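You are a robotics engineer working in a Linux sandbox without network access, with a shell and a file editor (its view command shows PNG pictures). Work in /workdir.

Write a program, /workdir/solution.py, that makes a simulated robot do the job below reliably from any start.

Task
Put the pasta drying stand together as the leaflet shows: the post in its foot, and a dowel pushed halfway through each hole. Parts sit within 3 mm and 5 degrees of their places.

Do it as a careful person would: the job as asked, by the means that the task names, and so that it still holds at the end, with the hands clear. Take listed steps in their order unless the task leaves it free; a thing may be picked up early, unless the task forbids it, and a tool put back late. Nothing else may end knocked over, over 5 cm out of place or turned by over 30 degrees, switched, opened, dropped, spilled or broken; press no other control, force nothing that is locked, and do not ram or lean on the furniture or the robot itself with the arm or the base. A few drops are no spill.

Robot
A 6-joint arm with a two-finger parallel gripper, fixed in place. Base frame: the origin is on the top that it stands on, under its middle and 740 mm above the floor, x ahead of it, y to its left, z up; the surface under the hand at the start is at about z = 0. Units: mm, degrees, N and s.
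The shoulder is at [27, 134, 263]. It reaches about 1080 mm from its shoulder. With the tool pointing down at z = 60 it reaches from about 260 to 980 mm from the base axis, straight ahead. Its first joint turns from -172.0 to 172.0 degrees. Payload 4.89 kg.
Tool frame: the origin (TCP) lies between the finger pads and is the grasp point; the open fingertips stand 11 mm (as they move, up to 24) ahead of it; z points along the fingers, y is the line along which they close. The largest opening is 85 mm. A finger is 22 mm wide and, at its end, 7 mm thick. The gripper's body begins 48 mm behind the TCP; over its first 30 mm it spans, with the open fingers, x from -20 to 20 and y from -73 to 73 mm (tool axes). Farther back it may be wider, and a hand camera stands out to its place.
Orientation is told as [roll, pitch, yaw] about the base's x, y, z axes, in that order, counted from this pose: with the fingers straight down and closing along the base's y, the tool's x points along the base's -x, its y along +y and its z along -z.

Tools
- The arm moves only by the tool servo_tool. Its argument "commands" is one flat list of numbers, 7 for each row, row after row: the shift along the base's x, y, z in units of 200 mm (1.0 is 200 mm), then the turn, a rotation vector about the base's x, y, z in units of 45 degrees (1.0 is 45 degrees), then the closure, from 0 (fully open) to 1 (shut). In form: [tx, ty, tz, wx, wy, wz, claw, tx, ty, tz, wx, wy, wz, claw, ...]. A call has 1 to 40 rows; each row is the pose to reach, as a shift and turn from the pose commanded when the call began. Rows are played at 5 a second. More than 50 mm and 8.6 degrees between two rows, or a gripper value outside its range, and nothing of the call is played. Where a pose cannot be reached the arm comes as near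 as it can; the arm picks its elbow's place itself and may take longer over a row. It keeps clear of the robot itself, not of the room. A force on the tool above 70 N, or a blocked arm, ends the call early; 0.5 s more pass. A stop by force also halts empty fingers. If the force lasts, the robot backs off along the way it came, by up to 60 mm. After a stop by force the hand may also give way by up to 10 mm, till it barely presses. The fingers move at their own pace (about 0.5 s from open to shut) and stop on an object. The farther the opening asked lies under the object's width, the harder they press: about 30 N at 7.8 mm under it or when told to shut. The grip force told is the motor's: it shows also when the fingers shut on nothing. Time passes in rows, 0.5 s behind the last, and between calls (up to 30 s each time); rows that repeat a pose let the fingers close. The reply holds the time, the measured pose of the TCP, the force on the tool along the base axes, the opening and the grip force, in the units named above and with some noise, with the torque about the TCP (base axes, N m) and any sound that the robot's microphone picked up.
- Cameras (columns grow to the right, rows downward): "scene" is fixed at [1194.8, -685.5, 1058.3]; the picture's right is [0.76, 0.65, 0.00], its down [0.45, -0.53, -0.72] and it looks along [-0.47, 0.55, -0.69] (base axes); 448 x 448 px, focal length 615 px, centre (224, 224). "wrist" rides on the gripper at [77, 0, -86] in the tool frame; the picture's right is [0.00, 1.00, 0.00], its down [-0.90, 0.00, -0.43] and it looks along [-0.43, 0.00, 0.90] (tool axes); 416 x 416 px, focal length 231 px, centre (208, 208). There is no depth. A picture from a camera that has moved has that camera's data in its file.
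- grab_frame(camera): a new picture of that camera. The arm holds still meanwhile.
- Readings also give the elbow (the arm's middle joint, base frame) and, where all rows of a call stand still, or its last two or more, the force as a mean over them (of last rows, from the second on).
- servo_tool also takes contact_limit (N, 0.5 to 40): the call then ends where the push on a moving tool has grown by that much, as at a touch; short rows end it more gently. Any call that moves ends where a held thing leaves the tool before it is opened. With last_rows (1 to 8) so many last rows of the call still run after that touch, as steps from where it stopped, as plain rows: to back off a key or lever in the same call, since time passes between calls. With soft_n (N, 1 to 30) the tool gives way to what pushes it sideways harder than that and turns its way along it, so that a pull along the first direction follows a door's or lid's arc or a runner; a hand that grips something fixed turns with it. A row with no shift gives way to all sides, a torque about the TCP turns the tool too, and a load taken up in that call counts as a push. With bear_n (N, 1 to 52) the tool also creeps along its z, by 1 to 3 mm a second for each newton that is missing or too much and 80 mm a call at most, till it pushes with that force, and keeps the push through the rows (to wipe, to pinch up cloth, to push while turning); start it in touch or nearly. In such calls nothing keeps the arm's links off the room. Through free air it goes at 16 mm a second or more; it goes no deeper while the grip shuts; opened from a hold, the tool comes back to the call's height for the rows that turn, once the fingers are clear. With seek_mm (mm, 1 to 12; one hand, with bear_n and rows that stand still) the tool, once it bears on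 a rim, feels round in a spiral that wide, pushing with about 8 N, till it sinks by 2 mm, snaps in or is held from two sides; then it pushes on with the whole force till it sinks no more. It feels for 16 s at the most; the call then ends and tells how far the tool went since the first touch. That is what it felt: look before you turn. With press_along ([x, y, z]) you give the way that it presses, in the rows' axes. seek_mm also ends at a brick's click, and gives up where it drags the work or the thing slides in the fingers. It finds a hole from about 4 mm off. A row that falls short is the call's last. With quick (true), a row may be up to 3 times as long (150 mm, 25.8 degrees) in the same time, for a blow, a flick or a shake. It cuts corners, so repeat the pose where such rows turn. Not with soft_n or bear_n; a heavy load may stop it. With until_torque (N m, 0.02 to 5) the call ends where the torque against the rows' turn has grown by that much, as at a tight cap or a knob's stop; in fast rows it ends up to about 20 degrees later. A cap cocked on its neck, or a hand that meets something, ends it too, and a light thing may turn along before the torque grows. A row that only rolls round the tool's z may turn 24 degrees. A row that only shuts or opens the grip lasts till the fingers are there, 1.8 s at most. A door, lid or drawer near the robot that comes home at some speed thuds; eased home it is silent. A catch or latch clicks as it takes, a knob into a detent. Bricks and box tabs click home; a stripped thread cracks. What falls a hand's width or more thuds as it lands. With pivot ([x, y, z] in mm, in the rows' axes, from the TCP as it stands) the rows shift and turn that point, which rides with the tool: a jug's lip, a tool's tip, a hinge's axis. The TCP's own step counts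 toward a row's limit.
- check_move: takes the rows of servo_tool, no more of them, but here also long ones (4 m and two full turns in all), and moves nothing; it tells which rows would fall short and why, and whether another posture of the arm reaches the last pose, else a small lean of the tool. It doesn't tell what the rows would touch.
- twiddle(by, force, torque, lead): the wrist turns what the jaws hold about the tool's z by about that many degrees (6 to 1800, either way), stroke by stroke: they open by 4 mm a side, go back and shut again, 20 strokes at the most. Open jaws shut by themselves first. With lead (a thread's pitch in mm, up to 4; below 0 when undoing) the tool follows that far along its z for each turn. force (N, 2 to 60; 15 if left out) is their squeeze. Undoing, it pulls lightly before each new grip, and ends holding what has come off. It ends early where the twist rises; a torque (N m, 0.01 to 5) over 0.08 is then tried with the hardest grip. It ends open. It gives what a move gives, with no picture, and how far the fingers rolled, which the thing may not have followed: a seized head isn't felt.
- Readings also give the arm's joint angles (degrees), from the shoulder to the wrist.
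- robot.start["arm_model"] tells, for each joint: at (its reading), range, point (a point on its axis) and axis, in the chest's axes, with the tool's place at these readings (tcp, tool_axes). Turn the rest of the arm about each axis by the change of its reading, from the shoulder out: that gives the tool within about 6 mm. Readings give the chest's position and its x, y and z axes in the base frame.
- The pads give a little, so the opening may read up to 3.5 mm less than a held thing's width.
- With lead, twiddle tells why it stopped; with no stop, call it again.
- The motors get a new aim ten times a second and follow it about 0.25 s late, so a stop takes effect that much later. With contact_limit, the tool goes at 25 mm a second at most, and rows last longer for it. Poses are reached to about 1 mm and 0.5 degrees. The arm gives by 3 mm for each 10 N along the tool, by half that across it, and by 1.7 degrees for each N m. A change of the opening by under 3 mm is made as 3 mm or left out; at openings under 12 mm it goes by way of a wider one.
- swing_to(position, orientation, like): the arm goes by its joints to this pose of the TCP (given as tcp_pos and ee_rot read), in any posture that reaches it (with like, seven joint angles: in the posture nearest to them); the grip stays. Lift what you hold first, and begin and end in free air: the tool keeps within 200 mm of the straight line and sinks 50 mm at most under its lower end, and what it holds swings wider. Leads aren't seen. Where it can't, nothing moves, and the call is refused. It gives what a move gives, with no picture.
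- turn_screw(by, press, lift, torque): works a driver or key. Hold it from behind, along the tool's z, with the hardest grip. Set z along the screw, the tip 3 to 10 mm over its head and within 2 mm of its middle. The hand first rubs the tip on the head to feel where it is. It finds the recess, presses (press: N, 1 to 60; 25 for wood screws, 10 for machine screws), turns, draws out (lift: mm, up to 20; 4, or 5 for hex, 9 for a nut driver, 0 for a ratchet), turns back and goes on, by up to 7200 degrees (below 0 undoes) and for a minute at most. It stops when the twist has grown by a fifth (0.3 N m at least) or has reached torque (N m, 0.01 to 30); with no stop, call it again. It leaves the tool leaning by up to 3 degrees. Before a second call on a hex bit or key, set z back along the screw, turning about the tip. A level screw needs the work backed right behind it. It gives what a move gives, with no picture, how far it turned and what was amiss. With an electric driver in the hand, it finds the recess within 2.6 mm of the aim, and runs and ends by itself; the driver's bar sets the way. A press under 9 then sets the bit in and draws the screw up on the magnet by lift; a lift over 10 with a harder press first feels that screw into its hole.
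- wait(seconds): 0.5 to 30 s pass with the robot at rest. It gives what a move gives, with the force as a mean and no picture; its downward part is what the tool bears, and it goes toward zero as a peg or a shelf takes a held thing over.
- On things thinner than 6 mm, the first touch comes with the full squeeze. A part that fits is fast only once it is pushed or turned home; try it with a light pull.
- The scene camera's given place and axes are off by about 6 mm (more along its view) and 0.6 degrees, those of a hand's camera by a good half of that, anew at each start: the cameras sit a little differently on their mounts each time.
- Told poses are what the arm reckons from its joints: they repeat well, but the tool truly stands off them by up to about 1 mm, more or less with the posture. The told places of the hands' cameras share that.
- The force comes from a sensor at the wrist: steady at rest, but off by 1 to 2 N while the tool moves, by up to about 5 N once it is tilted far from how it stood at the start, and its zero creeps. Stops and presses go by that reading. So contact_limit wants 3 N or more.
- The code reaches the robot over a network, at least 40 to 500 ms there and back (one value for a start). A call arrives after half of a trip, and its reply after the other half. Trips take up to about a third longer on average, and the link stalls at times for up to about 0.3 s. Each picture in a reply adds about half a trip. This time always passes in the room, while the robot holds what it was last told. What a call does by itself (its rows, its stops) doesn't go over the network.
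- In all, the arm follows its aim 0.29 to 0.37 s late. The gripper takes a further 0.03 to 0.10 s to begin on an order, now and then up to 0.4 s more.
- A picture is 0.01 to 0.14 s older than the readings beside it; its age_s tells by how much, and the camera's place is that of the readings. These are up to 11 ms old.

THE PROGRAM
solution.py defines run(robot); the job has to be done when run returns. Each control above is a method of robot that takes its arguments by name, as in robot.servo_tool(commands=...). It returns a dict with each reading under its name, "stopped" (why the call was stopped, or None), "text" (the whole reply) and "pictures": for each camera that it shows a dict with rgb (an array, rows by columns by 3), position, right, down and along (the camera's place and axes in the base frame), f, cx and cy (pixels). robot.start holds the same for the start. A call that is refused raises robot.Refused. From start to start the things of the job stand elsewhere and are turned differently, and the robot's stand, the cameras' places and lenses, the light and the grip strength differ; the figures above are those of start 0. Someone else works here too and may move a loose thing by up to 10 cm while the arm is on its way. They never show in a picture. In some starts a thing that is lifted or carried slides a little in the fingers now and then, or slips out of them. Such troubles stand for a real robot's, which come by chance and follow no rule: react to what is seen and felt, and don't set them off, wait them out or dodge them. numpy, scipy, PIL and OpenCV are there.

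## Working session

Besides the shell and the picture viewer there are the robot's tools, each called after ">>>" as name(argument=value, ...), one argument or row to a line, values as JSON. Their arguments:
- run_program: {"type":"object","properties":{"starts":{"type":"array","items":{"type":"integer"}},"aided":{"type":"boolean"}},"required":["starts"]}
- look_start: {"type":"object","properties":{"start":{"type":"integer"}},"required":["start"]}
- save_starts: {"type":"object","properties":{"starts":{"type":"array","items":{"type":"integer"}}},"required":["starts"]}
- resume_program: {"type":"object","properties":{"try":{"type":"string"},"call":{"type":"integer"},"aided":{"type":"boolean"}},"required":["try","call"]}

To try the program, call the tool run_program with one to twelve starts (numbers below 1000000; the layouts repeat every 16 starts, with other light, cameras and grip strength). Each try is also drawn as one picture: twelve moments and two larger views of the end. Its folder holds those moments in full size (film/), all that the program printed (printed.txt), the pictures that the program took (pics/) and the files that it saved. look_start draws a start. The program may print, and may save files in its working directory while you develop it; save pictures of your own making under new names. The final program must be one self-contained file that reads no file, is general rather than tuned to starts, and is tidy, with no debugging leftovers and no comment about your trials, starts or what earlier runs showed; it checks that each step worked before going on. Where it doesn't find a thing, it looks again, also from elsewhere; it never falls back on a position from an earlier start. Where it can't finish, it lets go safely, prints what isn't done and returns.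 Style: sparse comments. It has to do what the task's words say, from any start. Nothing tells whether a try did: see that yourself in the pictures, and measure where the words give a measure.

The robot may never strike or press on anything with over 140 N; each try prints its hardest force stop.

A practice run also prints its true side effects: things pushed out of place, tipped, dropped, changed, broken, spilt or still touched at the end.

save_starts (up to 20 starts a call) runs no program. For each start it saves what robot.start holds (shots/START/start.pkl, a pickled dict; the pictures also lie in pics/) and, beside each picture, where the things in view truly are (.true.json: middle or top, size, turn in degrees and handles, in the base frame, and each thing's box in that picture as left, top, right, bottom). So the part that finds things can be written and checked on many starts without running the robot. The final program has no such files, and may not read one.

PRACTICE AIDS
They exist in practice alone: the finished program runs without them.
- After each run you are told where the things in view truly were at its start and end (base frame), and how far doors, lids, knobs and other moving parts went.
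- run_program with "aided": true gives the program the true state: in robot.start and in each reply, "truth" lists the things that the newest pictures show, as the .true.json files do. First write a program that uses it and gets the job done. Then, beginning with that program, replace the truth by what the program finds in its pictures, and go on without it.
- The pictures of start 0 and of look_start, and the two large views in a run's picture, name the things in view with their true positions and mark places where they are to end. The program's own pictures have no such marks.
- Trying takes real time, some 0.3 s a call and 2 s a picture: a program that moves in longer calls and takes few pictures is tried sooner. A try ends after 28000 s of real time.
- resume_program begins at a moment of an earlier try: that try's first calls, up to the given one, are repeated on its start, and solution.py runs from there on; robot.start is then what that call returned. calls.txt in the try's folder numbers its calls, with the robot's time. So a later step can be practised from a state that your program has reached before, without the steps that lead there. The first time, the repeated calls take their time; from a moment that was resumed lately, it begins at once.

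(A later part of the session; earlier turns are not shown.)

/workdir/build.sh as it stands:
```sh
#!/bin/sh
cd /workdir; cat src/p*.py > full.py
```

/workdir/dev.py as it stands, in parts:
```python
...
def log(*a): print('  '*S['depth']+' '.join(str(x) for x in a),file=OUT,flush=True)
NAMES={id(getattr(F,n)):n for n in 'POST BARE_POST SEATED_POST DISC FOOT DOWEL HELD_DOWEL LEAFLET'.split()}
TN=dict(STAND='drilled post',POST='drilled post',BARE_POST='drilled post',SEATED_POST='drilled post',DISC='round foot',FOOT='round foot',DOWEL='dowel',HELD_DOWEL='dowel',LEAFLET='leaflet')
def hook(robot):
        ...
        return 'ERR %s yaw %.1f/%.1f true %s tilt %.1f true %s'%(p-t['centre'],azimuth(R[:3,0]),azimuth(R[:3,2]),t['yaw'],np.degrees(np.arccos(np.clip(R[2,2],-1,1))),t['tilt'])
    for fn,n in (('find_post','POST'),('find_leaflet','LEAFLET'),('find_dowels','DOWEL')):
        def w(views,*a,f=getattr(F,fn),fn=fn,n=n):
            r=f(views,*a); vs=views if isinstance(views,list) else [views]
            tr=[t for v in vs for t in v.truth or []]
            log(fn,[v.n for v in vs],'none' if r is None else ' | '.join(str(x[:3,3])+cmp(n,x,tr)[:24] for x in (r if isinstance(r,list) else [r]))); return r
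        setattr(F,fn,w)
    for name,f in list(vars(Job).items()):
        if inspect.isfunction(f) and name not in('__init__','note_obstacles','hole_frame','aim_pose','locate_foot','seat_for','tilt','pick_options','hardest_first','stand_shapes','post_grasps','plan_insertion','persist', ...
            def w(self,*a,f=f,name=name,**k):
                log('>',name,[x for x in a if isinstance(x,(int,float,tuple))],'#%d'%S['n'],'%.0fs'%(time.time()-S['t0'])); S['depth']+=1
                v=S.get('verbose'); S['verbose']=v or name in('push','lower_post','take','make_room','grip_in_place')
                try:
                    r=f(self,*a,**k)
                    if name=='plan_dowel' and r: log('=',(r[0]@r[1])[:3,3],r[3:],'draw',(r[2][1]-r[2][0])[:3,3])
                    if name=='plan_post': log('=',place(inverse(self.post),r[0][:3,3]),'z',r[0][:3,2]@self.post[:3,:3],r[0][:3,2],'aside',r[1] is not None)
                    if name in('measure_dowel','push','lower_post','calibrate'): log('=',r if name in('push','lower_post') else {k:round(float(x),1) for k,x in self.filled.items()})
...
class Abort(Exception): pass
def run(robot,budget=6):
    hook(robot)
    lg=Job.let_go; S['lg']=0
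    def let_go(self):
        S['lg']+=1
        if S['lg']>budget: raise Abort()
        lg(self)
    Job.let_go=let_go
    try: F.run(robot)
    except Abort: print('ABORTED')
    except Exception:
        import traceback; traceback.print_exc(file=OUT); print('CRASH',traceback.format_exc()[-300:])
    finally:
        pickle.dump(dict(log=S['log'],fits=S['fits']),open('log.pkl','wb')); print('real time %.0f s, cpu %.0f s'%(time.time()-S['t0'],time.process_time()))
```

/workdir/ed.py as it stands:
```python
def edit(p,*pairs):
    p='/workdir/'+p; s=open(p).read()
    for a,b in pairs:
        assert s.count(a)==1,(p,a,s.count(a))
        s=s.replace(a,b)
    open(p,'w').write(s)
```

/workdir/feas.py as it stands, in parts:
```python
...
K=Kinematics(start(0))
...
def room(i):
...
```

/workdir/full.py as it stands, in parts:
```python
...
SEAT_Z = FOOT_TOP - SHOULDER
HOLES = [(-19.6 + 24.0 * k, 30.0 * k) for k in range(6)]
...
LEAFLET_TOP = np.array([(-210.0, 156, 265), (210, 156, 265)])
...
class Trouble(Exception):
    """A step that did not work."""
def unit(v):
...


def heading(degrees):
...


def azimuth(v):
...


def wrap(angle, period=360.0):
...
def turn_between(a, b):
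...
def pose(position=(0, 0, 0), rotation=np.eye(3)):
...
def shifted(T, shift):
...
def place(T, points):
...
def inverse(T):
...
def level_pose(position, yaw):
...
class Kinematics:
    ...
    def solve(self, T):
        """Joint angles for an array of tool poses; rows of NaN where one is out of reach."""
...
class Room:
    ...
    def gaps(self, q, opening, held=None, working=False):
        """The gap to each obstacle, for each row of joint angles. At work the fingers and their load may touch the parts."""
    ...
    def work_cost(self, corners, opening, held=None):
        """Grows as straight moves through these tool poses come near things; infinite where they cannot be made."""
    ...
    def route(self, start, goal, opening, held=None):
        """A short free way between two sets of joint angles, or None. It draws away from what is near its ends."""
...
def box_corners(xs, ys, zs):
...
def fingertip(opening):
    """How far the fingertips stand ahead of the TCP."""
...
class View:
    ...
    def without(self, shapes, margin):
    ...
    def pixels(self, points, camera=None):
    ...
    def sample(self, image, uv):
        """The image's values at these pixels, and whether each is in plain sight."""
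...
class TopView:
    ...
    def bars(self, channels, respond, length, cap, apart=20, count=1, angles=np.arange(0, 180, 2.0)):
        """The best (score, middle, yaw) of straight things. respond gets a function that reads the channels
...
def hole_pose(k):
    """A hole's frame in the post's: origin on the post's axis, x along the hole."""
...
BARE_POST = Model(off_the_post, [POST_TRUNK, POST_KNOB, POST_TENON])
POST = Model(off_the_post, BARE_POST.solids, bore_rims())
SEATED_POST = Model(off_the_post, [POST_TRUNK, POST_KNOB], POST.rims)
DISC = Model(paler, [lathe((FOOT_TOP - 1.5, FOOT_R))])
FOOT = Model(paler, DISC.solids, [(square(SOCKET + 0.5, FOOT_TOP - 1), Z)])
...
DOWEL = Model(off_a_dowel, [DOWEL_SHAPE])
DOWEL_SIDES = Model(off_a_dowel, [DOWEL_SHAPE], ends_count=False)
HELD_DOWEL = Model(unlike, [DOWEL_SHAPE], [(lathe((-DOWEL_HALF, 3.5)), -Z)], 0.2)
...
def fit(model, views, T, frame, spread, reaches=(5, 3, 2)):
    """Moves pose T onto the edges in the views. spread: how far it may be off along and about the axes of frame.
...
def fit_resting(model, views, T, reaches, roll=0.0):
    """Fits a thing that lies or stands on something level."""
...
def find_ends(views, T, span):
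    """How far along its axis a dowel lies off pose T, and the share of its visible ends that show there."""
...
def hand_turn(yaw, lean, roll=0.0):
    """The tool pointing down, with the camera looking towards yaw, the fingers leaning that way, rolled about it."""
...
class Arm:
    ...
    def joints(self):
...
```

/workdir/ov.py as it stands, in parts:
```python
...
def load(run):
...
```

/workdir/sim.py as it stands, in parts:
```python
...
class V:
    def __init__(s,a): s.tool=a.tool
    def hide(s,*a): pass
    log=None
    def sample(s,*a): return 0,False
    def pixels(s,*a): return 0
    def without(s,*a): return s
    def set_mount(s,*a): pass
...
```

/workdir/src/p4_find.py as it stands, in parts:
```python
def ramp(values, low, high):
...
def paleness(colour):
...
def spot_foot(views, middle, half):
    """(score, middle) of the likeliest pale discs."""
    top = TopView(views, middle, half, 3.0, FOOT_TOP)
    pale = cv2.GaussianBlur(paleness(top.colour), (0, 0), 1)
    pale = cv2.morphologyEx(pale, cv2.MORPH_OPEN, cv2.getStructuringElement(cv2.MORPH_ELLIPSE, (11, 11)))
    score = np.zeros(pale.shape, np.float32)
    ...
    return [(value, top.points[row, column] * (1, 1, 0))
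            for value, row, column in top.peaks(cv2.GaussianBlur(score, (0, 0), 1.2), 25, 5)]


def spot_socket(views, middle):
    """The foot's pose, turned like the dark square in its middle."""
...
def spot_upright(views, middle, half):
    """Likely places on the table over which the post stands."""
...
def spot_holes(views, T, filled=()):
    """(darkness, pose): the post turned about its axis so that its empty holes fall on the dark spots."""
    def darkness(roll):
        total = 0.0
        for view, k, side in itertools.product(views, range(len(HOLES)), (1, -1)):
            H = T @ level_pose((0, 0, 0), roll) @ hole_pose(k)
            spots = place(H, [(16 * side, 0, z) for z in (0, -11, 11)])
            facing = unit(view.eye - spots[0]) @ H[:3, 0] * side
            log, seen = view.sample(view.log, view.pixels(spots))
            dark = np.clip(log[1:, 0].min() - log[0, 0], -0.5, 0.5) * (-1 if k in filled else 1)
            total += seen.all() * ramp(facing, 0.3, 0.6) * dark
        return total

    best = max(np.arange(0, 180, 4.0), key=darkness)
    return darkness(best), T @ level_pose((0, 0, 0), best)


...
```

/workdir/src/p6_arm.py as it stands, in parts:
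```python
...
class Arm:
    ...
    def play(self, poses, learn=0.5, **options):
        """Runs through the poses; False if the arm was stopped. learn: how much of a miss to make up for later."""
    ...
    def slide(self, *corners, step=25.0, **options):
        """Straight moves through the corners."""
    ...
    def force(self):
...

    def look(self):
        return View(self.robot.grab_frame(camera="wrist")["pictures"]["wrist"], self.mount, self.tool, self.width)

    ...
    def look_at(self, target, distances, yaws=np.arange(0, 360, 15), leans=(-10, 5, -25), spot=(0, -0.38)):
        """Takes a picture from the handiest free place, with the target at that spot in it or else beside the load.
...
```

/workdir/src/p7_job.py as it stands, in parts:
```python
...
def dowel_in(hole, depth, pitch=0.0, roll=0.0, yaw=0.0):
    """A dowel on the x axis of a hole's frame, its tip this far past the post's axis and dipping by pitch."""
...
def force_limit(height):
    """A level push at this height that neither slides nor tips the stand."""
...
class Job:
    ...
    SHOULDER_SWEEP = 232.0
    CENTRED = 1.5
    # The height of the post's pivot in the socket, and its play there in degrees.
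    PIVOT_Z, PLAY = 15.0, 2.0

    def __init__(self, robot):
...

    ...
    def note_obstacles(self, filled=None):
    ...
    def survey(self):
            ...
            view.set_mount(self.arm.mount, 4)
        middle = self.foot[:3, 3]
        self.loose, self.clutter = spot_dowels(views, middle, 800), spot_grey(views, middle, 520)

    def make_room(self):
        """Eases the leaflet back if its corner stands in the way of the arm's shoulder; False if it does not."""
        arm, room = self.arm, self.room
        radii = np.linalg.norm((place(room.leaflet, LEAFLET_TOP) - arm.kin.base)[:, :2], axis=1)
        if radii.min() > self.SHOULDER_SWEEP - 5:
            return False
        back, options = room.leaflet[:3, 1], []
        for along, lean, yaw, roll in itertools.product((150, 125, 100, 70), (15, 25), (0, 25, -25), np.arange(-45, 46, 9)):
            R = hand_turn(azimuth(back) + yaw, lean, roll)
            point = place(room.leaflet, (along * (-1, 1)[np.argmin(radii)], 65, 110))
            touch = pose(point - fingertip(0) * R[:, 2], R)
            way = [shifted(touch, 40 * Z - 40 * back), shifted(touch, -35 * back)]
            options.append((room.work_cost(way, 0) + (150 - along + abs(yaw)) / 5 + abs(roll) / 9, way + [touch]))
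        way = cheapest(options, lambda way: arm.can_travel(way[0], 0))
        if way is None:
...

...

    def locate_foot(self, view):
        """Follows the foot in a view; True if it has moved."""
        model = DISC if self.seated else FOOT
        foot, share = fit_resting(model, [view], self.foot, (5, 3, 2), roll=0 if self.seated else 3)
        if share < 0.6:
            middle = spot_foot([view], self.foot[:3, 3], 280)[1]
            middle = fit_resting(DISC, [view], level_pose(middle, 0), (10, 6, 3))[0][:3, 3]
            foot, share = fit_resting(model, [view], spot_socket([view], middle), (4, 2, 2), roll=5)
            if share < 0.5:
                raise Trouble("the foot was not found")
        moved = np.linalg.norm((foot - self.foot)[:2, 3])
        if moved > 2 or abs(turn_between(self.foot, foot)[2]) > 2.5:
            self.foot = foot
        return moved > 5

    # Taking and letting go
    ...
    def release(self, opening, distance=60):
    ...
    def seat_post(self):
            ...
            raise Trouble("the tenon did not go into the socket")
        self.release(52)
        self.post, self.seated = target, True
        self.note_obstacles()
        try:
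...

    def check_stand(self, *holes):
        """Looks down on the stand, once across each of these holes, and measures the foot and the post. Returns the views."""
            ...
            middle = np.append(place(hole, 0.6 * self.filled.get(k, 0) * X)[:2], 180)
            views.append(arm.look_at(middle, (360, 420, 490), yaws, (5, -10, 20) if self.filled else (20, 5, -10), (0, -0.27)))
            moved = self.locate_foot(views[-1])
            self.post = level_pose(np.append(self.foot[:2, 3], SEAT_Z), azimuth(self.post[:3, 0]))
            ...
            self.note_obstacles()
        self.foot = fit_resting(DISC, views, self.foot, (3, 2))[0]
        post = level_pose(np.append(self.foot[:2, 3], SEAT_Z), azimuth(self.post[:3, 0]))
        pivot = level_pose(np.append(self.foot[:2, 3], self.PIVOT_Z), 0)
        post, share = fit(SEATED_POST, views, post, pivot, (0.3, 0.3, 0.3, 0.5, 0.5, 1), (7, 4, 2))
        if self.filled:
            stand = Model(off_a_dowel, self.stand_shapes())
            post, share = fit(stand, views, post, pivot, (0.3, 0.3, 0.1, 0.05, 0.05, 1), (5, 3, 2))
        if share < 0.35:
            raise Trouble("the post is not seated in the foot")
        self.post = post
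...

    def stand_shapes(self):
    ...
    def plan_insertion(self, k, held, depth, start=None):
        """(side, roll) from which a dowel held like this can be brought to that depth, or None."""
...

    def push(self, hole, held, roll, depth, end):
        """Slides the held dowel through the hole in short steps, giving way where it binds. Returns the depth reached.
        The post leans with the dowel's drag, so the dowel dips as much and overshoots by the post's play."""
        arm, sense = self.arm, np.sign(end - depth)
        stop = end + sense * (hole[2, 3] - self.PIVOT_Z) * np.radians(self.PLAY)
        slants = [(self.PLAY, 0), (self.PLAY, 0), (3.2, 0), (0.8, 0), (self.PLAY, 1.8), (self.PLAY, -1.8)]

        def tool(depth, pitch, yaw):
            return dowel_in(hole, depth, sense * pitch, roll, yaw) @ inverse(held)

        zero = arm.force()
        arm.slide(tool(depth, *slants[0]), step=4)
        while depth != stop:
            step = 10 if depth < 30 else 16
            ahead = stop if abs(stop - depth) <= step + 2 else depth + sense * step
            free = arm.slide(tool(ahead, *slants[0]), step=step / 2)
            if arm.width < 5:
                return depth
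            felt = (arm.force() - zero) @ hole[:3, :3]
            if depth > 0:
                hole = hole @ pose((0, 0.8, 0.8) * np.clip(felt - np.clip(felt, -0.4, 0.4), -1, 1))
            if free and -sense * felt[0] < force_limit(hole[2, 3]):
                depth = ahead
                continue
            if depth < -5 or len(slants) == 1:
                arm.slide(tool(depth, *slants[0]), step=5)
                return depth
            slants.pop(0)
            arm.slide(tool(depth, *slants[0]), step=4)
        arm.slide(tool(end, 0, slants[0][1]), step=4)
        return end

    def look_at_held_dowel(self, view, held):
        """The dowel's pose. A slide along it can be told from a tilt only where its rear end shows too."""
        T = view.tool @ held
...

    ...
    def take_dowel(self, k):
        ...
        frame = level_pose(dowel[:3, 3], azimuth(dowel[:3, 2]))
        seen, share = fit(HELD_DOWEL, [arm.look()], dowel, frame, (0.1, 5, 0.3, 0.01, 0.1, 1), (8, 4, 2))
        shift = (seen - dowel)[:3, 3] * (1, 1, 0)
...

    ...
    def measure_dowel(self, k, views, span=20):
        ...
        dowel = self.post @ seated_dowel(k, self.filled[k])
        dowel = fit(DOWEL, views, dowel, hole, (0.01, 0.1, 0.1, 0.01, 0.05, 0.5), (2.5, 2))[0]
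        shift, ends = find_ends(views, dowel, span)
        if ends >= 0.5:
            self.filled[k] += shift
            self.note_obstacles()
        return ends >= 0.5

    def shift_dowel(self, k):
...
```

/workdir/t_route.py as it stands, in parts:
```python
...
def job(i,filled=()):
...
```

```bash
cd /workdir && cat > /tmp/e.py <<'EOF'
from ed import edit
edit('src/p7_job.py',
('''        model = DISC if self.seated else FOOT
        foot, share = fit_resting(model, [view], self.foot, (5, 3, 2), roll=0 if self.seated else 3)
        if share < 0.6:
            middle = spot_foot([view], self.foot[:3, 3], 280)[1]
            middle = fit_resting(DISC, [view], level_pose(middle, 0), (10, 6, 3))[0][:3, 3]
            foot, share = fit_resting(model, [view], spot_socket([view], middle), (4, 2, 2), roll=5)
            if share < 0.5:
                raise Trouble("the foot was not found")
        moved = np.linalg.norm((foot - self.foot)[:2, 3])
        if moved > 2 or abs(turn_between(self.foot, foot)[2]) > 2.5:
            self.foot = foot
        return moved > 5
''','''        middle = self.foot[:3, 3]
        foot, share = self.fit_disc([view], middle, (5, 3, 2))
        if share < 0.7:
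            guesses = [middle] + [at for _, at in spot_foot([view], middle, 280)]
            guesses += spot_upright([view], middle, 200) if self.seated else []
            fits = [self.fit_disc([view], self.fit_disc([view], at, (12, 8, 5))[0][:3, 3], (4, 2)) for at in guesses]
            foot, share = max(fits + [(foot, share)], key=lambda pair: pair[1])
            if share < 0.55:
                raise Trouble("the foot was not found")
        moved = np.linalg.norm((foot - self.foot)[:2, 3])
        if not self.seated:
            foot = fit_resting(FOOT, [view], spot_socket([view], foot[:3, 3]) if moved > 5 else foot, (3, 2, 2), roll=4)[0]
        if moved > 2 or abs(wrap(turn_between(self.foot, foot)[2], 90)) > 2.5:
            self.foot = foot
        return moved > 5
'''),
('''    def locate_foot(self, view):
''','''    def fit_disc(self, views, middle, reaches):
        """Fits the foot's rim where the rest of the stand leaves it in sight."""
        foot = pose(middle, self.foot[:3, :3])
        if self.seated:
            post = pose(np.append(middle[:2], SEAT_Z), self.post[:3, :3])
            views = [view.without([place(post, shape) for shape in self.stand_shapes()], 1) for view in views]
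        return fit_resting(DISC, views, foot, reaches)

    def locate_foot(self, view):
'''),
('''        self.foot = fit_resting(DISC, views, self.foot, (3, 2))[0]
''','''        self.foot = self.fit_disc(views, self.foot[:3, 3], (3, 2))[0]
'''))
edit('src/p4_find.py',
('''(0, 0), 1.2), 25, 5)]''','''(0, 0), 1.2), 25, 3)]'''),
('''    """(darkness, pose): the post turned about its axis so that its empty holes fall on the dark spots."""
    def darkness(roll):
        total = 0.0
        for view, k, side in itertools.product(views, range(len(HOLES)), (1, -1)):
            H = T @ level_pose((0, 0, 0), roll) @ hole_pose(k)
            spots = place(H, [(16 * side, 0, z) for z in (0, -11, 11)])
            facing = unit(view.eye - spots[0]) @ H[:3, 0] * side
            log, seen = view.sample(view.log, view.pixels(spots))
            dark = np.clip(log[1:, 0].min() - log[0, 0], -0.5, 0.5) * (-1 if k in filled else 1)
            total += seen.all() * ramp(facing, 0.3, 0.6) * dark
        return total

    best = max(np.arange(0, 180, 4.0), key=darkness)
    return darkness(best), T @ level_pose((0, 0, 0), best)
''','''    """(score, pose): the post turned about its axis so that empty holes fall on dark spots, and dowels on pale bars."""
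    def dark_spot(view, hole):
        spots = place(hole, [(16, 0, z) for z in (0, -11, 11)])
        log, seen = view.sample(view.log, view.pixels(spots))
        facing = unit(view.eye - spots[0]) @ hole[:3, 0]
        return seen.all() * ramp(facing, 0.3, 0.6) * np.clip(log[1:, 0].min() - log[0, 0], -0.5, 0.5)

    def pale_bar(view, hole):
        spots = place(hole, box_corners(np.arange(40, 125, 6), (0, -9, 9), (0,))).reshape(-1, 3, 3)
        log, seen = view.sample(view.log, view.pixels(spots))
        return 2 * np.mean(seen.all(1) * ramp(paleness(log[:, 0]) - paleness(log[:, 1:]).max(1), 0, 0.15))

    def score(roll):
        return sum((pale_bar if k in filled else dark_spot)(view, T @ level_pose((0, 0, 0), roll + side) @ hole_pose(k))
                   for view, k, side in itertools.product(views, range(len(HOLES)), (0, 180)))

    best = max(np.arange(-90, 90, 3.0), key=score)
    return score(best), T @ level_pose((0, 0, 0), best)
'''))
EOF
PYTHONPATH=. python /tmp/e.py && ./build.sh && cat > t_ft3.py <<'EOF'
from ov import *
import glob,time
rng=np.random.default_rng(0)
for run in sorted(sum([glob.glob('runs/%s*'%a) for a in sys.argv[1:]],[])):
    d,V=load(run); done=set(); out=[]; t=time.time()
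    for f in d['fits']:
        if f[0]!='DISC' or 'locate_foot' not in f[8] or f[1][0] in done: continue
        n=f[1][0]; done.add(n); v=view(V,n)
        tr=[x for x in v.truth if x['name']=='round foot'][0]; c=np.array(tr['centre'],float)*(1,1,0)
        P=[x for x in v.truth if x['name']=='drilled post'][0]
        J=Job.__new__(Job); J.seated=True; J.filled={}
        for x in v.truth:
            if x['name']=='dowel' and x['centre'][2]>100:
                k=int(round((x['centre'][2]-128)/24)); J.filled[k]=float((np.array(x['centre'])-c)@heading(P['yaw']+30*k))
        J.foot=pose(c); J.post=level_pose(c+SEAT_Z*Z,P['yaw']); s0=J.fit_disc([v],c,(5,3,2))[1]
        J.foot=pose(c+heading(rng.uniform(0,360))*rng.uniform(15,70)); J.post=level_pose(c+SEAT_Z*Z,P['yaw']+rng.uniform(-8,8))
        try:
            J.locate_foot(v); e=np.linalg.norm(J.foot[:3,3]-c)
            y=wrap(azimuth(spot_holes([v],pose(J.foot[:3,3]+SEAT_Z*Z,J.post[:3,:3]),J.filled)[1][:3,0])-P['yaw'])
            out.append('%d'%(s0*10)+('' if e<2.5 else '!e%d'%e)+('' if abs(y)<3.5 else '!y%d(%d:%d)'%(y,n,len(J.filled))))
        except Trouble: out.append('%d!T%d'%(s0*10,n))
    print(run[5:],' '.join(out),'%.1fs'%((time.time()-t)/len(out)))
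EOF
python t_ft3.py 028 029
```

```text
028_start80 9!y-16(53:0) 9!y-17(55:0) 10 10 10 10 10 10 10 10 10 10 10 9 10 10 10 10 10 10 10 10 10 10 10 10 10 10 10 10 0.3sTraceback (most recent call last):
  File "/workdir/t_ft3.py", line 15, in <module>
    J.foot=pose(c); J.post=level_pose(c+SEAT_Z*Z,P['yaw']); s0=J.fit_disc([v],c,(5,3,2))[1]
                                                               ~~~~~~~~~~^^^^^^^^^^^^^^^
  File "/workdir/full.py", line 1170, in fit_disc
    views = [view.without([place(post, shape) for shape in self.stand_shapes()], 1) for view in views]
                                                           ~~~~~~~~~~~~~~~~~^^
  File "/workdir/full.py", line 1453, in stand_shapes
    return SEATED_POST.solids + [place(seated_dowel(*entry), DOWEL_SHAPE) for entry in self.filled.items()]
                                       ~~~~~~~~~~~~^^^^^^^^
  File "/workdir/full.py", line 1004, in seated_dowel
    return dowel_in(shifted(hole_pose(k), -0.3 * Z), DOWEL_HALF + offset, droop(offset))
                            ~~~~~~~~~^^^
  File "/workdir/full.py", line 598, in hole_pose
    return level_pose(HOLES[k][0] * Z, HOLES[k][1])
                      ~~~~~^^^
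IndexError: list index out of range
```

```bash
cd /workdir && python - <<'EOF'
from ed import edit
edit('t_ft3.py',("x['centre'][2]>100:","100<x['centre'][2]<256 and np.linalg.norm((x['centre']-c)[:2])<125:"),
("            y=wrap(azimuth(spot_holes([v],pose(J.foot[:3,3]+SEAT_Z*Z,J.post[:3,:3]),J.filled)[1][:3,0])-P['yaw'])\n",
"""            T=spot_holes([v],pose(J.foot[:3,3]+SEAT_Z*Z,J.post[:3,:3]),J.filled)[1]
            if not J.filled:
                y0=wrap(azimuth(T[:3,0])-P['yaw']); T=fit(SEATED_POST,[v],T,pose(J.foot[:3,3]+15*Z),(.3,.3,.3,.5,.5,6),(7,4,2))[0]; out.append('[%d>%d]'%(y0,wrap(azimuth(T[:3,0])-P['yaw'])))
            y=wrap(azimuth(T[:3,0])-P['yaw'])
"""))
EOF
python t_ft3.py 028 029
```

```text
028_start80 [-16>-22] 9!y-22(53:0) [-17>-9] 9!y-9(55:0) 10 10 10 10 10 10 10 10 10 10 10 9 10 10 10 10 10 10 10 10 10 10 10 10 10 10 10 10 0.3s
028_start87 [4>15] 10!y15(122:0) [1>-9] 9!y-9(124:0) 10 10 10 10 10 10 10 10 10 10 0.3s
028_start90 [-12>-18] 10!y-18(84:0) [-11>-16] 10!y-16(86:0) 10 10 10 10 10 10 10 10 10 10 10 10 10 10 10 10 10 10 0.3s
028_start98 [9>-8] 9!y-8(52:0) [9>26] 10!y26(54:0) 10 10 10 10 10 10!e2 10 10 10 10 10 10 10 10 10 0.2s
029_start103 [10>1] 10 [13>21] 10!y21(74:0) 10 10 10 10 10 0.3s
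029_start106 [-10>-26] 10!y-26(85:0) [-13>12] 10!y12(87:0) 9 10 10 10 10 10 10 10 10 10 10 10 10 10 10 10 10 10 10 10 0.3s
029_start110 [15>29] 10!y29(83:0) [12>-1] 10 10 10 10 10 10 10 10 10 10 10 10 10 10 10 10 10 10 10 10 10 10 10 10 10 10 10 10 10 0.3s
029_start114 [1>-7] 10!y-7(52:0) [18>22] 10!y22(55:0) 10 10 10 10 10 9 0.3s
```

```bash
cd /workdir && cat > /tmp/e.py <<'EOF'
from ed import edit
edit('src/p7_job.py',
('''            views.append(arm.look_at(middle, (360, 420, 490), yaws, (5, -10, 20) if self.filled else (20, 5, -10), (0, -0.27)))
''','''            if self.filled:
                views.append(arm.look_at(middle, (360, 420, 490), yaws, (5, -10, 20), (0, -0.27)))
            else:
                views.append(arm.look_at(middle, (300, 360, 430), yaws, (25, 12, 0), (0, 0.1)))
'''),
('''(0.3, 0.3, 0.3, 0.5, 0.5, 1), (7, 4, 2))''','''(0.3, 0.3, 0.3, 0.5, 0.5, 1 if self.filled else 3), (7, 4, 2))'''),
('''        self.release(52)
        self.post, self.seated = target, True
''','''        self.post = level_pose(target[:3, 3], azimuth((arm.tool @ held)[:3, 0]))
        self.seated = True
        self.release(52)
'''),
('''        seen, share = fit(HELD_DOWEL, [arm.look()], dowel''','''        seen, share = fit(DOWEL_SIDES, [arm.look()], dowel'''),
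('''        dowel = fit(DOWEL, views, dowel, hole, (0.01, 0.1, 0.1, 0.01, 0.05, 0.5), (2.5, 2))[0]
        shift, ends = find_ends(views, dowel, span)
        if ends >= 0.5:
            self.filled[k] += shift
            self.note_obstacles()
        return ends >= 0.5
''','''        dowel, share = fit(DOWEL_SIDES, views, dowel, hole, (0.01, 0.1, 0.1, 0.01, 0.05, 0.5), (2.5, 2))
        shift, ends = find_ends(views, dowel, span)
        if share < 0.4 or ends < 0.5:
            return False
        self.filled[k] += shift
        self.note_obstacles()
        return True
'''))
s=open('src/p7_job.py').read()
a=s.index('    def push(self'); b=s.index('    def look_at_held_dowel')
s=s[:a]+'''    def push(self, hole, held, roll, depth, end):
        """Slides the held dowel through the hole in short steps, giving way where it binds. Returns the depth reached.
        The post leans with the dowel's drag, so the dowel dips as much and overshoots by the post's play."""
        arm, sense = self.arm, np.sign(end - depth)
        lean = sense * (hole[2, 3] - self.PIVOT_Z) * np.radians(self.PLAY)
        slants = [(self.PLAY, 0), (self.PLAY, 0), (0.8, 0), (3.2, 0), (self.PLAY, 1.8), (self.PLAY, -1.8)]

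        def feel(depth, pitch, yaw, step):
            """Moves there. Returns the force in the hole's axes, with x along the push."""
            free = arm.slide(dowel_in(hole, depth, sense * pitch, roll, yaw) @ inverse(held), step=step)
            return (arm.force() - zero) @ hole[:3, :3] * (sense, 1, 1) if free else -9 * X

        zero = arm.rest_force()
        feel(depth, *slants[0], 4)
        binds = False
        while sense * (end + lean - depth) > 0 and slants and arm.width > 5:
            step, left = 10 if depth < self.SAFE_DEPTH else 6 if binds else 16, abs(end + lean - depth)
            ahead = end + lean if left < step + 2 else depth + sense * step
            felt = feel(ahead, *slants[0], step / 2)
            binds = -felt[0] > force_limit(hole[2, 3])
            if depth > 0:
                hole = hole @ pose((0, 0.8, 0.8) * np.clip(felt - np.clip(felt, -0.4, 0.4), -1, 1))
            if not binds or depth >= self.SAFE_DEPTH:
                depth = ahead
            elif feel(depth, *slants[0], 5)[0] < 0.7:
                break
            if binds:
                slants.pop(0)
        if depth < self.SAFE_DEPTH or arm.width < 5:
            return depth
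        feel(depth - lean, 0, 0, 4)
        return depth - lean

'''+s[b:]
s=s.replace('''    CENTRED = 1.5
''','''    CENTRED = 1.5
    # A dowel whose tip is this far past the post's axis stays in its hole by itself.
    SAFE_DEPTH = 25.0
''')
open('src/p7_job.py','w').write(s)
edit('src/p6_arm.py',('''    def look(self):''','''    def rest_force(self):
        self.play([self.goal] * 5, learn=0)
        return self.force()

    def look(self):'''))
EOF
PYTHONPATH=. python /tmp/e.py && ./build.sh; grep -n -A24 'def insert_dowel' src/p7_job.py
```

```text
655:    def insert_dowel(self, k):
656-        arm = self.arm
657-        dowel, held, (side, roll), reach = self.take_dowel(k)
658-        end = reach - 5 if reach < DOWEL_HALF else DOWEL_HALF
659-        for dy, dz in ((0, 0), (0, 0), (0, -2.5), (0, 2.5), (2, 0), (-2, 0)):
660-            hole, held = self.aim(k, held, side, roll)
661-            if hole is None:
662-                self.check_stand(k)
663-                side, roll = self.plan_insertion(k, held, reach) or (side, roll)
664-                continue
665-            hole = hole @ pose((0, dy, dz))
666-            arm.slide(dowel_in(hole, -24, self.PLAY, roll) @ inverse(held), step=12)
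667-            depth = self.push(hole, held, roll, -24, end)
668-            if depth > 25:
669-                break
670-            if arm.width < 5:
671-                raise Trouble("the dowel slipped out of the fingers")
672-            arm.slide(*[dowel_in(hole, d, -1.5, roll) @ inverse(held) for d in (depth - 4, -25, -60)], step=6)
673-        else:
674-            raise Trouble("the dowel did not go into the hole")
675-        self.loose = [T for T in self.loose if np.linalg.norm((T - dowel)[:3, 3]) > 15]
676-        self.leave_dowel(k, side, depth)
677-
678-    def leave_dowel(self, k, side, depth):
679-        self.release(NARROW)
```

```bash
cd /workdir && cat > /tmp/e.py <<'EOF'
from ed import edit
s=open('src/p7_job.py').read()
a=s.index('            if hole is None:\n'); b=s.index('        else:\n            raise Trouble("the dowel did not go')
s=s[:a]+'''            if hole is not None:
                hole = hole @ pose((0, dy, dz))
                arm.slide(dowel_in(hole, -24, self.PLAY, roll) @ inverse(held), step=12)
                depth = self.push(hole, held, roll, -24, end)
                if depth >= self.SAFE_DEPTH:
                    break
                if arm.width < 5:
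                    raise Trouble("the dowel slipped out of the fingers")
                arm.slide(*[dowel_in(hole, d, -1.5, roll) @ inverse(held) for d in (depth - 10, -35, -60)], step=6)
            self.check_stand(k)
            side, roll = self.plan_insertion(k, held, reach) or (side, roll)
'''+s[b:]
open('src/p7_job.py','w').write(s)
EOF
PYTHONPATH=. python /tmp/e.py && ./build.sh; cat > t_mr2.py <<'EOF'
from t_route import *
from ov import load
import time
d,V=load('runs/029_start106')
LF=[f for f in d['fits'] if f[0]=='LEAFLET' and len(f[1])>2 and f[7]>.55]
for f in LF: print(f[1],f[6][:3,3],azimuth(f[6][:3,0]),f[7])
J=job(10); room=J.room; arm=J.arm; J.post=None; J.note_obstacles()
room.leaflet=max([f for f in LF if f[1][0]==4],key=lambda f:f[7])[6]
q0=K.solve(V[12][2])[0]; print(q0, room.gaps(q0,0).round())
radii = np.linalg.norm((place(room.leaflet, LEAFLET_TOP) - arm.kin.base)[:, :2], axis=1); print(radii)
back, options = room.leaflet[:3, 1], []
for along, lean, yaw, roll in itertools.product((150, 125, 100, 70), (15, 25), (0, 25, -25), np.arange(-45, 46, 9)):
    R = hand_turn(azimuth(back) + yaw, lean, roll)
    point = place(room.leaflet, (along * (-1, 1)[np.argmin(radii)], 65, 110))
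    touch = pose(point - fingertip(0) * R[:, 2], R)
    way = [shifted(touch, 40 * Z - 40 * back), shifted(touch, -35 * back)]
    options.append((room.work_cost(way, 0) + (150 - along + abs(yaw)) / 5 + abs(roll) / 9, way + [touch],(along,lean,yaw,roll)))
options=sorted([o for o in options if o[0]<np.inf],key=lambda o:o[0]); print(len(options))
for c,way,p in options[:14]:
    q=K.solve(way[0])[0]; t=time.time(); r=room.route(q0,q,0); g=room.gaps(q,0)[0]; print(round(c),p,q.round(),g.argmin(),g.min().round(),r is not None,round(time.time()-t,1))
EOF
python t_mr2.py
```

```text
[4, 6, 9, 10, 11, 12] [370.47  15.37  -0.06] -2.840326343808043 0.8843441466854725
[4, 6, 9, 10, 11, 12] [300.83  19.03  -0.04] -2.862714276254078 0.6056338028169014
[16, 18, 21, 22, 23, 24] [374.25  16.11   0.03] -2.907571619052198 0.7929936305732485
[34, 36, 39, 40, 41, 42] [370.43  35.9    0.03] -6.744200362452808 0.9024822695035462
[34, 36, 39, 40, 41, 42] [473.12  23.65  -0.  ] -6.813778565673167 0.594551282051282
[ -14.47    1.15   86.06   93.67   97.65 -132.08] [[555. 608. 328. 185. 276. 471. 475. 392.  87.  65. 180. 140.  76.  60. 102. 246. 135. 944.]]
[212.54 552.65]
21
14 (150, 15, -25, np.int64(45)) [ -44.   -9.  145.   88.   87. -102.] 6 31.0 False 4.9
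18 (125, 25, -25, np.int64(45)) [ -50.   -6.  144.   88.   81. -106.] 6 37.0 False 4.7
21 (100, 25, -25, np.int64(36)) [ -48.  -11.  145.   92.   78. -107.] 13 40.0 False 4.4
22 (125, 15, 25, np.int64(27)) [ -20.  -13.  143.   99.   96. -127.] 16 27.0 True 0.1
23 (100, 25, -25, np.int64(45)) [ -47.   -2.  141.   89.   79. -103.] 2 52.0 False 4.2
24 (150, 25, 25, np.int64(45)) [ -20.    1.  137.   88.   97. -119.] 16 16.0 True 0.0
25 (150, 15, 25, np.int64(36)) [ -17.   -9.  142.   95.   99. -121.] 2 39.0 True 0.1
26 (125, 15, -25, np.int64(36)) [ -43.  -15.  145.   92.   84. -102.] 13 18.0 False 4.1
27 (125, 25, -25, np.int64(36)) [ -52.  -16.  147.   90.   81. -110.] 13 17.0 False 4.5
27 (100, 15, 25, np.int64(27)) [ -18.   -9.  139.  100.   95. -126.] 13 41.0 True 0.0
27 (70, 25, -25, np.int64(36)) [ -44.   -6.  141.   94.   75. -104.] 2 52.0 False 4.3
29 (70, 25, -25, np.int64(45)) [ -43.    2.  137.   90.   76. -101.] 16 48.0 False 4.2
29 (125, 25, 25, np.int64(45)) [ -19.    5.  133.   88.   96. -118.] 16 37.0 True 0.0
30 (125, 15, 25, np.int64(36)) [ -16.   -5.  138.   95.   98. -120.] 2 39.0 True 0.0
```

```bash
cd /workdir && cat > /tmp/e.py <<'EOF'
from ed import edit
edit('src/p7_job.py',
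('''            options.append((room.work_cost(way, 0) + (150 - along + abs(yaw)) / 5 + abs(roll) / 9, way + [touch]))
''','''            swing = abs(np.nan_to_num(arm.kin.solve(touch)[0, 0]) - arm.joints[0])
            options.append((room.work_cost(way, 0) + (150 - along + abs(yaw)) / 5 + abs(roll) / 9 + swing, way + [touch]))
'''))
edit('dev.py',("'POST BARE_POST","'DOWEL_SIDES POST BARE_POST"),("TN=dict(","TN=dict(DOWEL_SIDES='dowel',"),("'locate_foot',","'locate_foot','fit_disc',"),("budget=6","budget=9"))
edit('sim.py',("    log=None\n","    log=None\n    def without(s,*a): return s\n"))
EOF
PYTHONPATH=. python /tmp/e.py && ./build.sh; sed -n 1,22p runs/029_start110/out.txt | cut -c1-160; python sim.py 2; ls t_*.py | tr '\n' ' '; sed -n 1,40p t_post.py
```

```text
> survey [] #0 0s
  > find_layout [] #0 0s
    > rise [] #1 1s
    find_leaflet [4, 6] [404.9 -88.1   0. ]ERR [-2.9 -3.9  0.2] yaw
    > look_round [] #6 10s
    find_leaflet [4, 6, 9, 10, 11, 14] [407.3 -85.3   0.5]ERR [-1.8 -3.7  2.6] yaw
    find_post [4, 6, 9, 10, 11, 14] [ 782.5 -344.5   16.9]ERR [ 2.5  0.5 -0.1] yaw
  > make_room [] #14 31s
    #15 [ 568.4 -171.3  479.4] F [-0.5 -0.7 -0.5] w 0.0 T [0.09, -0.11, 0.0]
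    #16 [448.5  17.4 453.8] F [-0.8  1.2  0.3] w 0.0 T [-0.16, -0.1, 0.03]
    #17 [274.4 -54.1 165.9] F [0.4 1.4 1.2] w 0.0 T [-0.18, -0.05, 0.17]
    #18 [275.4 -49.6 126.1] F [-0.1  0.9  0.7] w 0.0 T [-0.17, -0.12, 0.11]
    #19 [284.6  37.8 128.2] F [-0.3  0.4  2.1] w 0.0 T [-0.12, -0.15, 0.06]
    #20 [274.8 -55.1 165.7] F [-0.6  1.1  1.1] w 0.0 T [-0.18, -0.13, 0.1]
    #21 [274.8 -55.  165.6] F [-0.4  1.4  0.8] w 85.3 T [-0.16, -0.08, 0.11]
  > find_layout [] #21 58s
    > rise [] #22 58s
    > look_round [] #26 63s
    find_leaflet [25, 26, 29, 30, 31, 32] [409.7 -40.8   0. ]
    find_post [25, 26, 29, 30, 31, 32] [ 785.  -348.9   17. ]ERR [ 5.  -3.9  0. ] yaw
  > make_room [] #32 74s
  > calibrate [] #32 74s
  dowels done 13s
L 2 (180, 0)/35 (0, 0)/90 (0, 0)/35 (0, 0)/90 (0, 0)/35 (0, 0)/130 rows 2872 20s
t_14.py t_a.py t_aim.py t_aim2.py t_b.py t_c.py t_cl.py t_coarse.py t_col.py t_d.py t_dist.py t_e.py t_ends.py t_fd.py t_fd2.py t_fe.py t_feat.py t_fit.py t_ft.py t_ft2.py t_ft3.py t_hd.py t_held.py t_l7.py t_meas.py t_meas2.py t_mr.py t_mr2.py t_pose.py t_post.py t_route.py t_show.py t_six.py t_six2.py t_six3.py t_so.py t_spine.py t_sv.py t_wall.py t_x.py from t_route import *
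import full as F, time
def pjob(i):
    J=job(i); L=layout(i); p=L['drilled post'][0]; J.seated=False
    J.post=level_pose(np.array(p['centre'],float),p['yaw']) if p['centre'][2]>100 else lying(np.array(p['centre'],float),p['yaw']-90)@level_pose((0,0,0),90)
    b=L.get('post block',[dict(centre=(0,0,0),yaw=0)])[0]; B=place(level_pose(np.array(b['centre'],float),b['yaw']),[(x,y,0) for x in np.linspace(-40,40,21) for y in np.linspace(-40,40,21)])
    F.spot_grey=lambda *a:B; J.clutter=B
    if i in(10,14):
        r=np.linalg.norm((place(J.room.leaflet,LEAFLET_TOP)-K.base)[:,:2],axis=1).min(); J.room.leaflet=shifted(J.room.leaflet,{10:16,14:68}[i]*J.room.leaflet[:3,1])
    J.note_obstacles(); return J
if __name__=='__main__':
  for i in (map(int,sys.argv[1:]) if sys.argv[1:] else range(16)):
    J=pjob(i); t=time.time()
    try:
        g,aside=J.plan_post(None); held=inverse(g)@J.post; J.room.rods=[]
        R=rod_frame(J.post,False)
        print(i,place(inverse(J.post),g[:3,3]),'z',np.round(np.degrees(np.arcsin(g[:3,2]@R))),'x',(g[:3,0]@R).round(1),'q',K.solve(g)[0],'seat %.0f'%J.seat_for(held)[0],'%.1fs'%(time.time()-t),'' if aside is None else ('ASIDE',(aside@held)[:3,3],azimuth((aside@held)[:3,2])))
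    except Trouble as e: print(i,e)
```

```bash
cd /workdir && cat > t_reg.py <<'EOF'
from ov import *
import glob,collections
TN=dict(POST='drilled post',BARE_POST='drilled post',SEATED_POST='drilled post',DISC='round foot',FOOT='round foot',DOWEL='dowel')
E=collections.defaultdict(list)
for run in sorted(glob.glob('runs/02[89]*')):
    d,V=load(run)
    for f in d['fits']:
        n=f[0]
        if n not in TN or len(f[1])>2 or f[7]<.6 or 'aim' in f[8] or n=='DISC': continue
        vs=[view(V,i) for i in f[1]]; R,s=fit(getattr(F,n),vs,*f[2:6])
        c=[t for t in vs[-1].truth if t['name']==TN[n]]
        if not c: continue
        o=(0,0,14) if n in('DISC','FOOT') else (0,0,0)
        t=min(c,key=lambda t:np.linalg.norm(place(R,o)-t['centre']))
        e=[np.linalg.norm(place(T,o)-t['centre']) for T in (f[6],R)]
        if e[0]<6: E[n,f[8][0]+' '+f[8][1]].append(e+[f[7],s])
for k,e in E.items(): e=np.array(e); print(k,len(e),np.sqrt((e**2).mean(0)).round(2),e[:,:2].max(0).round(1),e[:,3].min().round(2))
EOF
python t_reg.py
```

```text
('BARE_POST', 'fit_resting find_post') 24 [1.89 1.86 0.81 0.82] [3.7 3.7] 0.65
('POST', 'fit_resting find_post') 12 [0.9  0.91 0.87 0.87] [1.7 1.7] 0.73
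('POST', 'fit_resting take_post') 13 [0.79 0.73 0.82 0.83] [1.3 1.2] 0.64
('POST', 'take_post w') 13 [0.99 0.99 0.83 0.83] [1.9 1.9] 0.71
('FOOT', 'fit_resting locate_foot') 9 [0.89 0.93 0.9  0.77] [1.2 1.2] 0.68
('SEATED_POST', 'check_stand w') 98 [0.95 0.95 0.78 0.78] [1.8 2. ] 0.58
('DOWEL', 'fit_resting find_dowels') 186 [1.04 1.06 0.96 0.97] [2.9 2.9] 0.85
('DOWEL', 'measure_dowel w') 113 [1.37 1.36 0.72 0.72] [3.2 3.2] 0.45
('POST', 'fit_any <genexpr>') 70 [2.74 2.86 0.72 0.72] [6.  6.3] 0.54
```

>>> run_program(
  starts=[130,119,122,120],
  aided=true,
)

```text
start 130: the program ran to its end; ended at 987 s after 436 calls; force stops 0; side effects: none; picture: runs/030_start130/film.png
truly, at the start (base frame, mm): round foot middle [112.0, -574.0, 14.0], turned 78.0 degrees; drilled post middle [-103.0, -414.0, 17.0], turned 5.0 degrees; dowel middle [262.0, -832.0, 21.0], turned 102.0 degrees; dowel middle [216.0, -841.0, 21.0], turned 102.0 degrees; dowel middle [172.0, -850.0, 21.0], turned 102.0 degrees; dowel middle [230.0, -307.0, 21.0], turned 102.0 degrees; dowel middle [183.0, -317.0, 21.0], turned 102.0 degrees; dowel middle [140.0, -326.0, 21.0], turned 102.0 degrees
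truly, at the end (base frame, mm): round foot middle [103.0, -555.0, 14.0], turned 88.0 degrees; drilled post middle [103.0, -555.0, 148.0], turned 178.0 degrees; dowel middle [104.0, -556.0, 128.0], turned -2.0 degrees; dowel middle [103.0, -555.0, 152.0], turned 29.0 degrees; dowel middle [104.0, -557.0, 200.0], turned 88.0 degrees; dowel middle [105.0, -556.0, 248.0], turned 148.0 degrees; dowel middle [104.0, -555.0, 224.0], turned 118.0 degrees; dowel middle [104.0, -555.0, 176.0], turned -122.0 degrees
The stand is assembled.
real time 1162 s, cpu 45 s

start 119: the program ran to its end; ended at 1026 s after 518 calls; force stops 0; side effects: none; picture: runs/030_start119/film.png
truly, at the start (base frame, mm): round foot middle [555.0, 16.0, 14.0], turned -73.0 degrees; drilled post middle [448.0, -201.0, 17.0], turned 46.0 degrees; dowel middle [809.0, 246.0, 21.0], turned -163.0 degrees; dowel middle [823.0, 201.0, 21.0], turned -163.0 degrees; dowel middle [836.0, 158.0, 21.0], turned -163.0 degrees; dowel middle [354.0, 277.0, 21.0], turned 165.0 degrees; dowel middle [342.0, 232.0, 21.0], turned 165.0 degrees; dowel middle [330.0, 189.0, 21.0], turned 165.0 degrees; dowel rest middle [342.0, 232.0, 11.0], turned 165.0 degrees
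truly, at the end (base frame, mm): round foot middle [557.0, 14.0, 14.0], turned -73.0 degrees; drilled post middle [557.0, 15.0, 148.0], turned -73.0 degrees; dowel middle [557.0, 15.0, 176.0], turned 167.0 degrees; dowel middle [557.0, 15.0, 152.0], turned -43.0 degrees; dowel middle [557.0, 15.0, 128.0], turned -73.0 degrees; dowel middle [558.0, 16.0, 248.0], turned -103.0 degrees; dowel middle [557.0, 15.0, 224.0], turned -133.0 degrees; dowel middle [559.0, 15.0, 200.0], turned 17.0 degrees
The stand is assembled.
real time 1198 s, cpu 57 s

start 122: the program ran to its end; ended at 840 s after 356 calls; force stops 0; side effects: none; picture: runs/030_start122/film.png
truly, at the start (base frame, mm): round foot middle [537.0, -108.0, 14.0], turned -83.0 degrees; drilled post middle [686.0, -30.0, 17.0], turned 165.0 degrees; dowel middle [312.0, -385.0, 21.0], turned -10.0 degrees; dowel middle [320.0, -339.0, 21.0], turned -10.0 degrees; dowel middle [328.0, -295.0, 21.0], turned -10.0 degrees; dowel middle [854.0, -313.0, 21.0], turned -9.0 degrees; dowel middle [861.0, -266.0, 21.0], turned -9.0 degrees; dowel middle [869.0, -222.0, 21.0], turned -9.0 degrees; post block middle [740.0, -95.0, 13.0], turned 0.0 degrees; leaflet middle [372.0, 115.0, 133.0], turned -3.0 degrees; orzo jar middle [930.0, 195.0, 63.0], turned 10.0 degrees
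truly, at the end (base frame, mm): round foot middle [537.0, -107.0, 14.0], turned -83.0 degrees; drilled post middle [537.0, -108.0, 148.0], turned -173.0 degrees; dowel middle [538.0, -108.0, 248.0], turned 157.0 degrees; dowel middle [537.0, -109.0, 224.0], turned -53.0 degrees; dowel middle [537.0, -110.0, 200.0], turned -83.0 degrees; dowel middle [537.0, -107.0, 176.0], turned 67.0 degrees; dowel middle [536.0, -108.0, 152.0], turned 37.0 degrees; dowel middle [536.0, -108.0, 128.0], turned -173.0 degrees
The stand is assembled.
real time 993 s, cpu 49 s

start 120: the program ran to its end; ended at 1921 s after 777 calls; force stops 0; side effects: pasta dowel1 is still touched; picture: runs/030_start120/film.png
truly, at the start (base frame, mm): round foot middle [5.0, -553.0, 14.0], turned -92.0 degrees; drilled post middle [267.0, -344.0, 17.0], turned 9.0 degrees; dowel middle [132.0, -839.0, 21.0], turned 89.0 degrees; dowel middle [85.0, -838.0, 21.0], turned 89.0 degrees; dowel middle [40.0, -837.0, 21.0], turned 89.0 degrees; dowel middle [183.0, -294.0, 21.0], turned 90.0 degrees; dowel middle [136.0, -294.0, 21.0], turned 90.0 degrees; dowel middle [91.0, -294.0, 21.0], turned 90.0 degrees
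truly, at the end (base frame, mm): round foot middle [-19.0, -525.0, 14.0], turned -92.0 degrees; drilled post middle [-19.0, -525.0, 148.0], turned -92.0 degrees; dowel middle [131.0, -839.0, 21.0], turned 89.0 degrees; dowel middle [104.0, -487.0, 407.0], turned 118.0 degrees; dowel middle [38.0, -837.0, 21.0], turned 88.0 degrees; dowel middle [-19.0, -525.0, 176.0], turned 148.0 degrees; dowel middle [-19.0, -526.0, 152.0], turned 119.0 degrees; dowel middle [-19.0, -525.0, 128.0], turned 88.0 degrees; post block middle [-5.0, -360.0, 13.0], turned 90.0 degrees; dowel rest middle [136.0, -294.0, 11.0], turned 90.0 degrees
dowel 1: the dowel did not go into the hole
dowel 1: the dowel did not go into the hole
dowel 1: the dowel did not go into the hole
dowel 1: the dowel did not go into the hole
dowel 2: the dowel did not go into the hole
dowel 3: the dowel did not go into the hole
dowel 3: the dowel did not go into the hole
dowel 4: the dowel did not go into the hole
dowel 4: the dowel did not go into the hole
dowel 4: the dowel did not go into the hole
ABORTED
real time 2294 s, cpu 111 s
```

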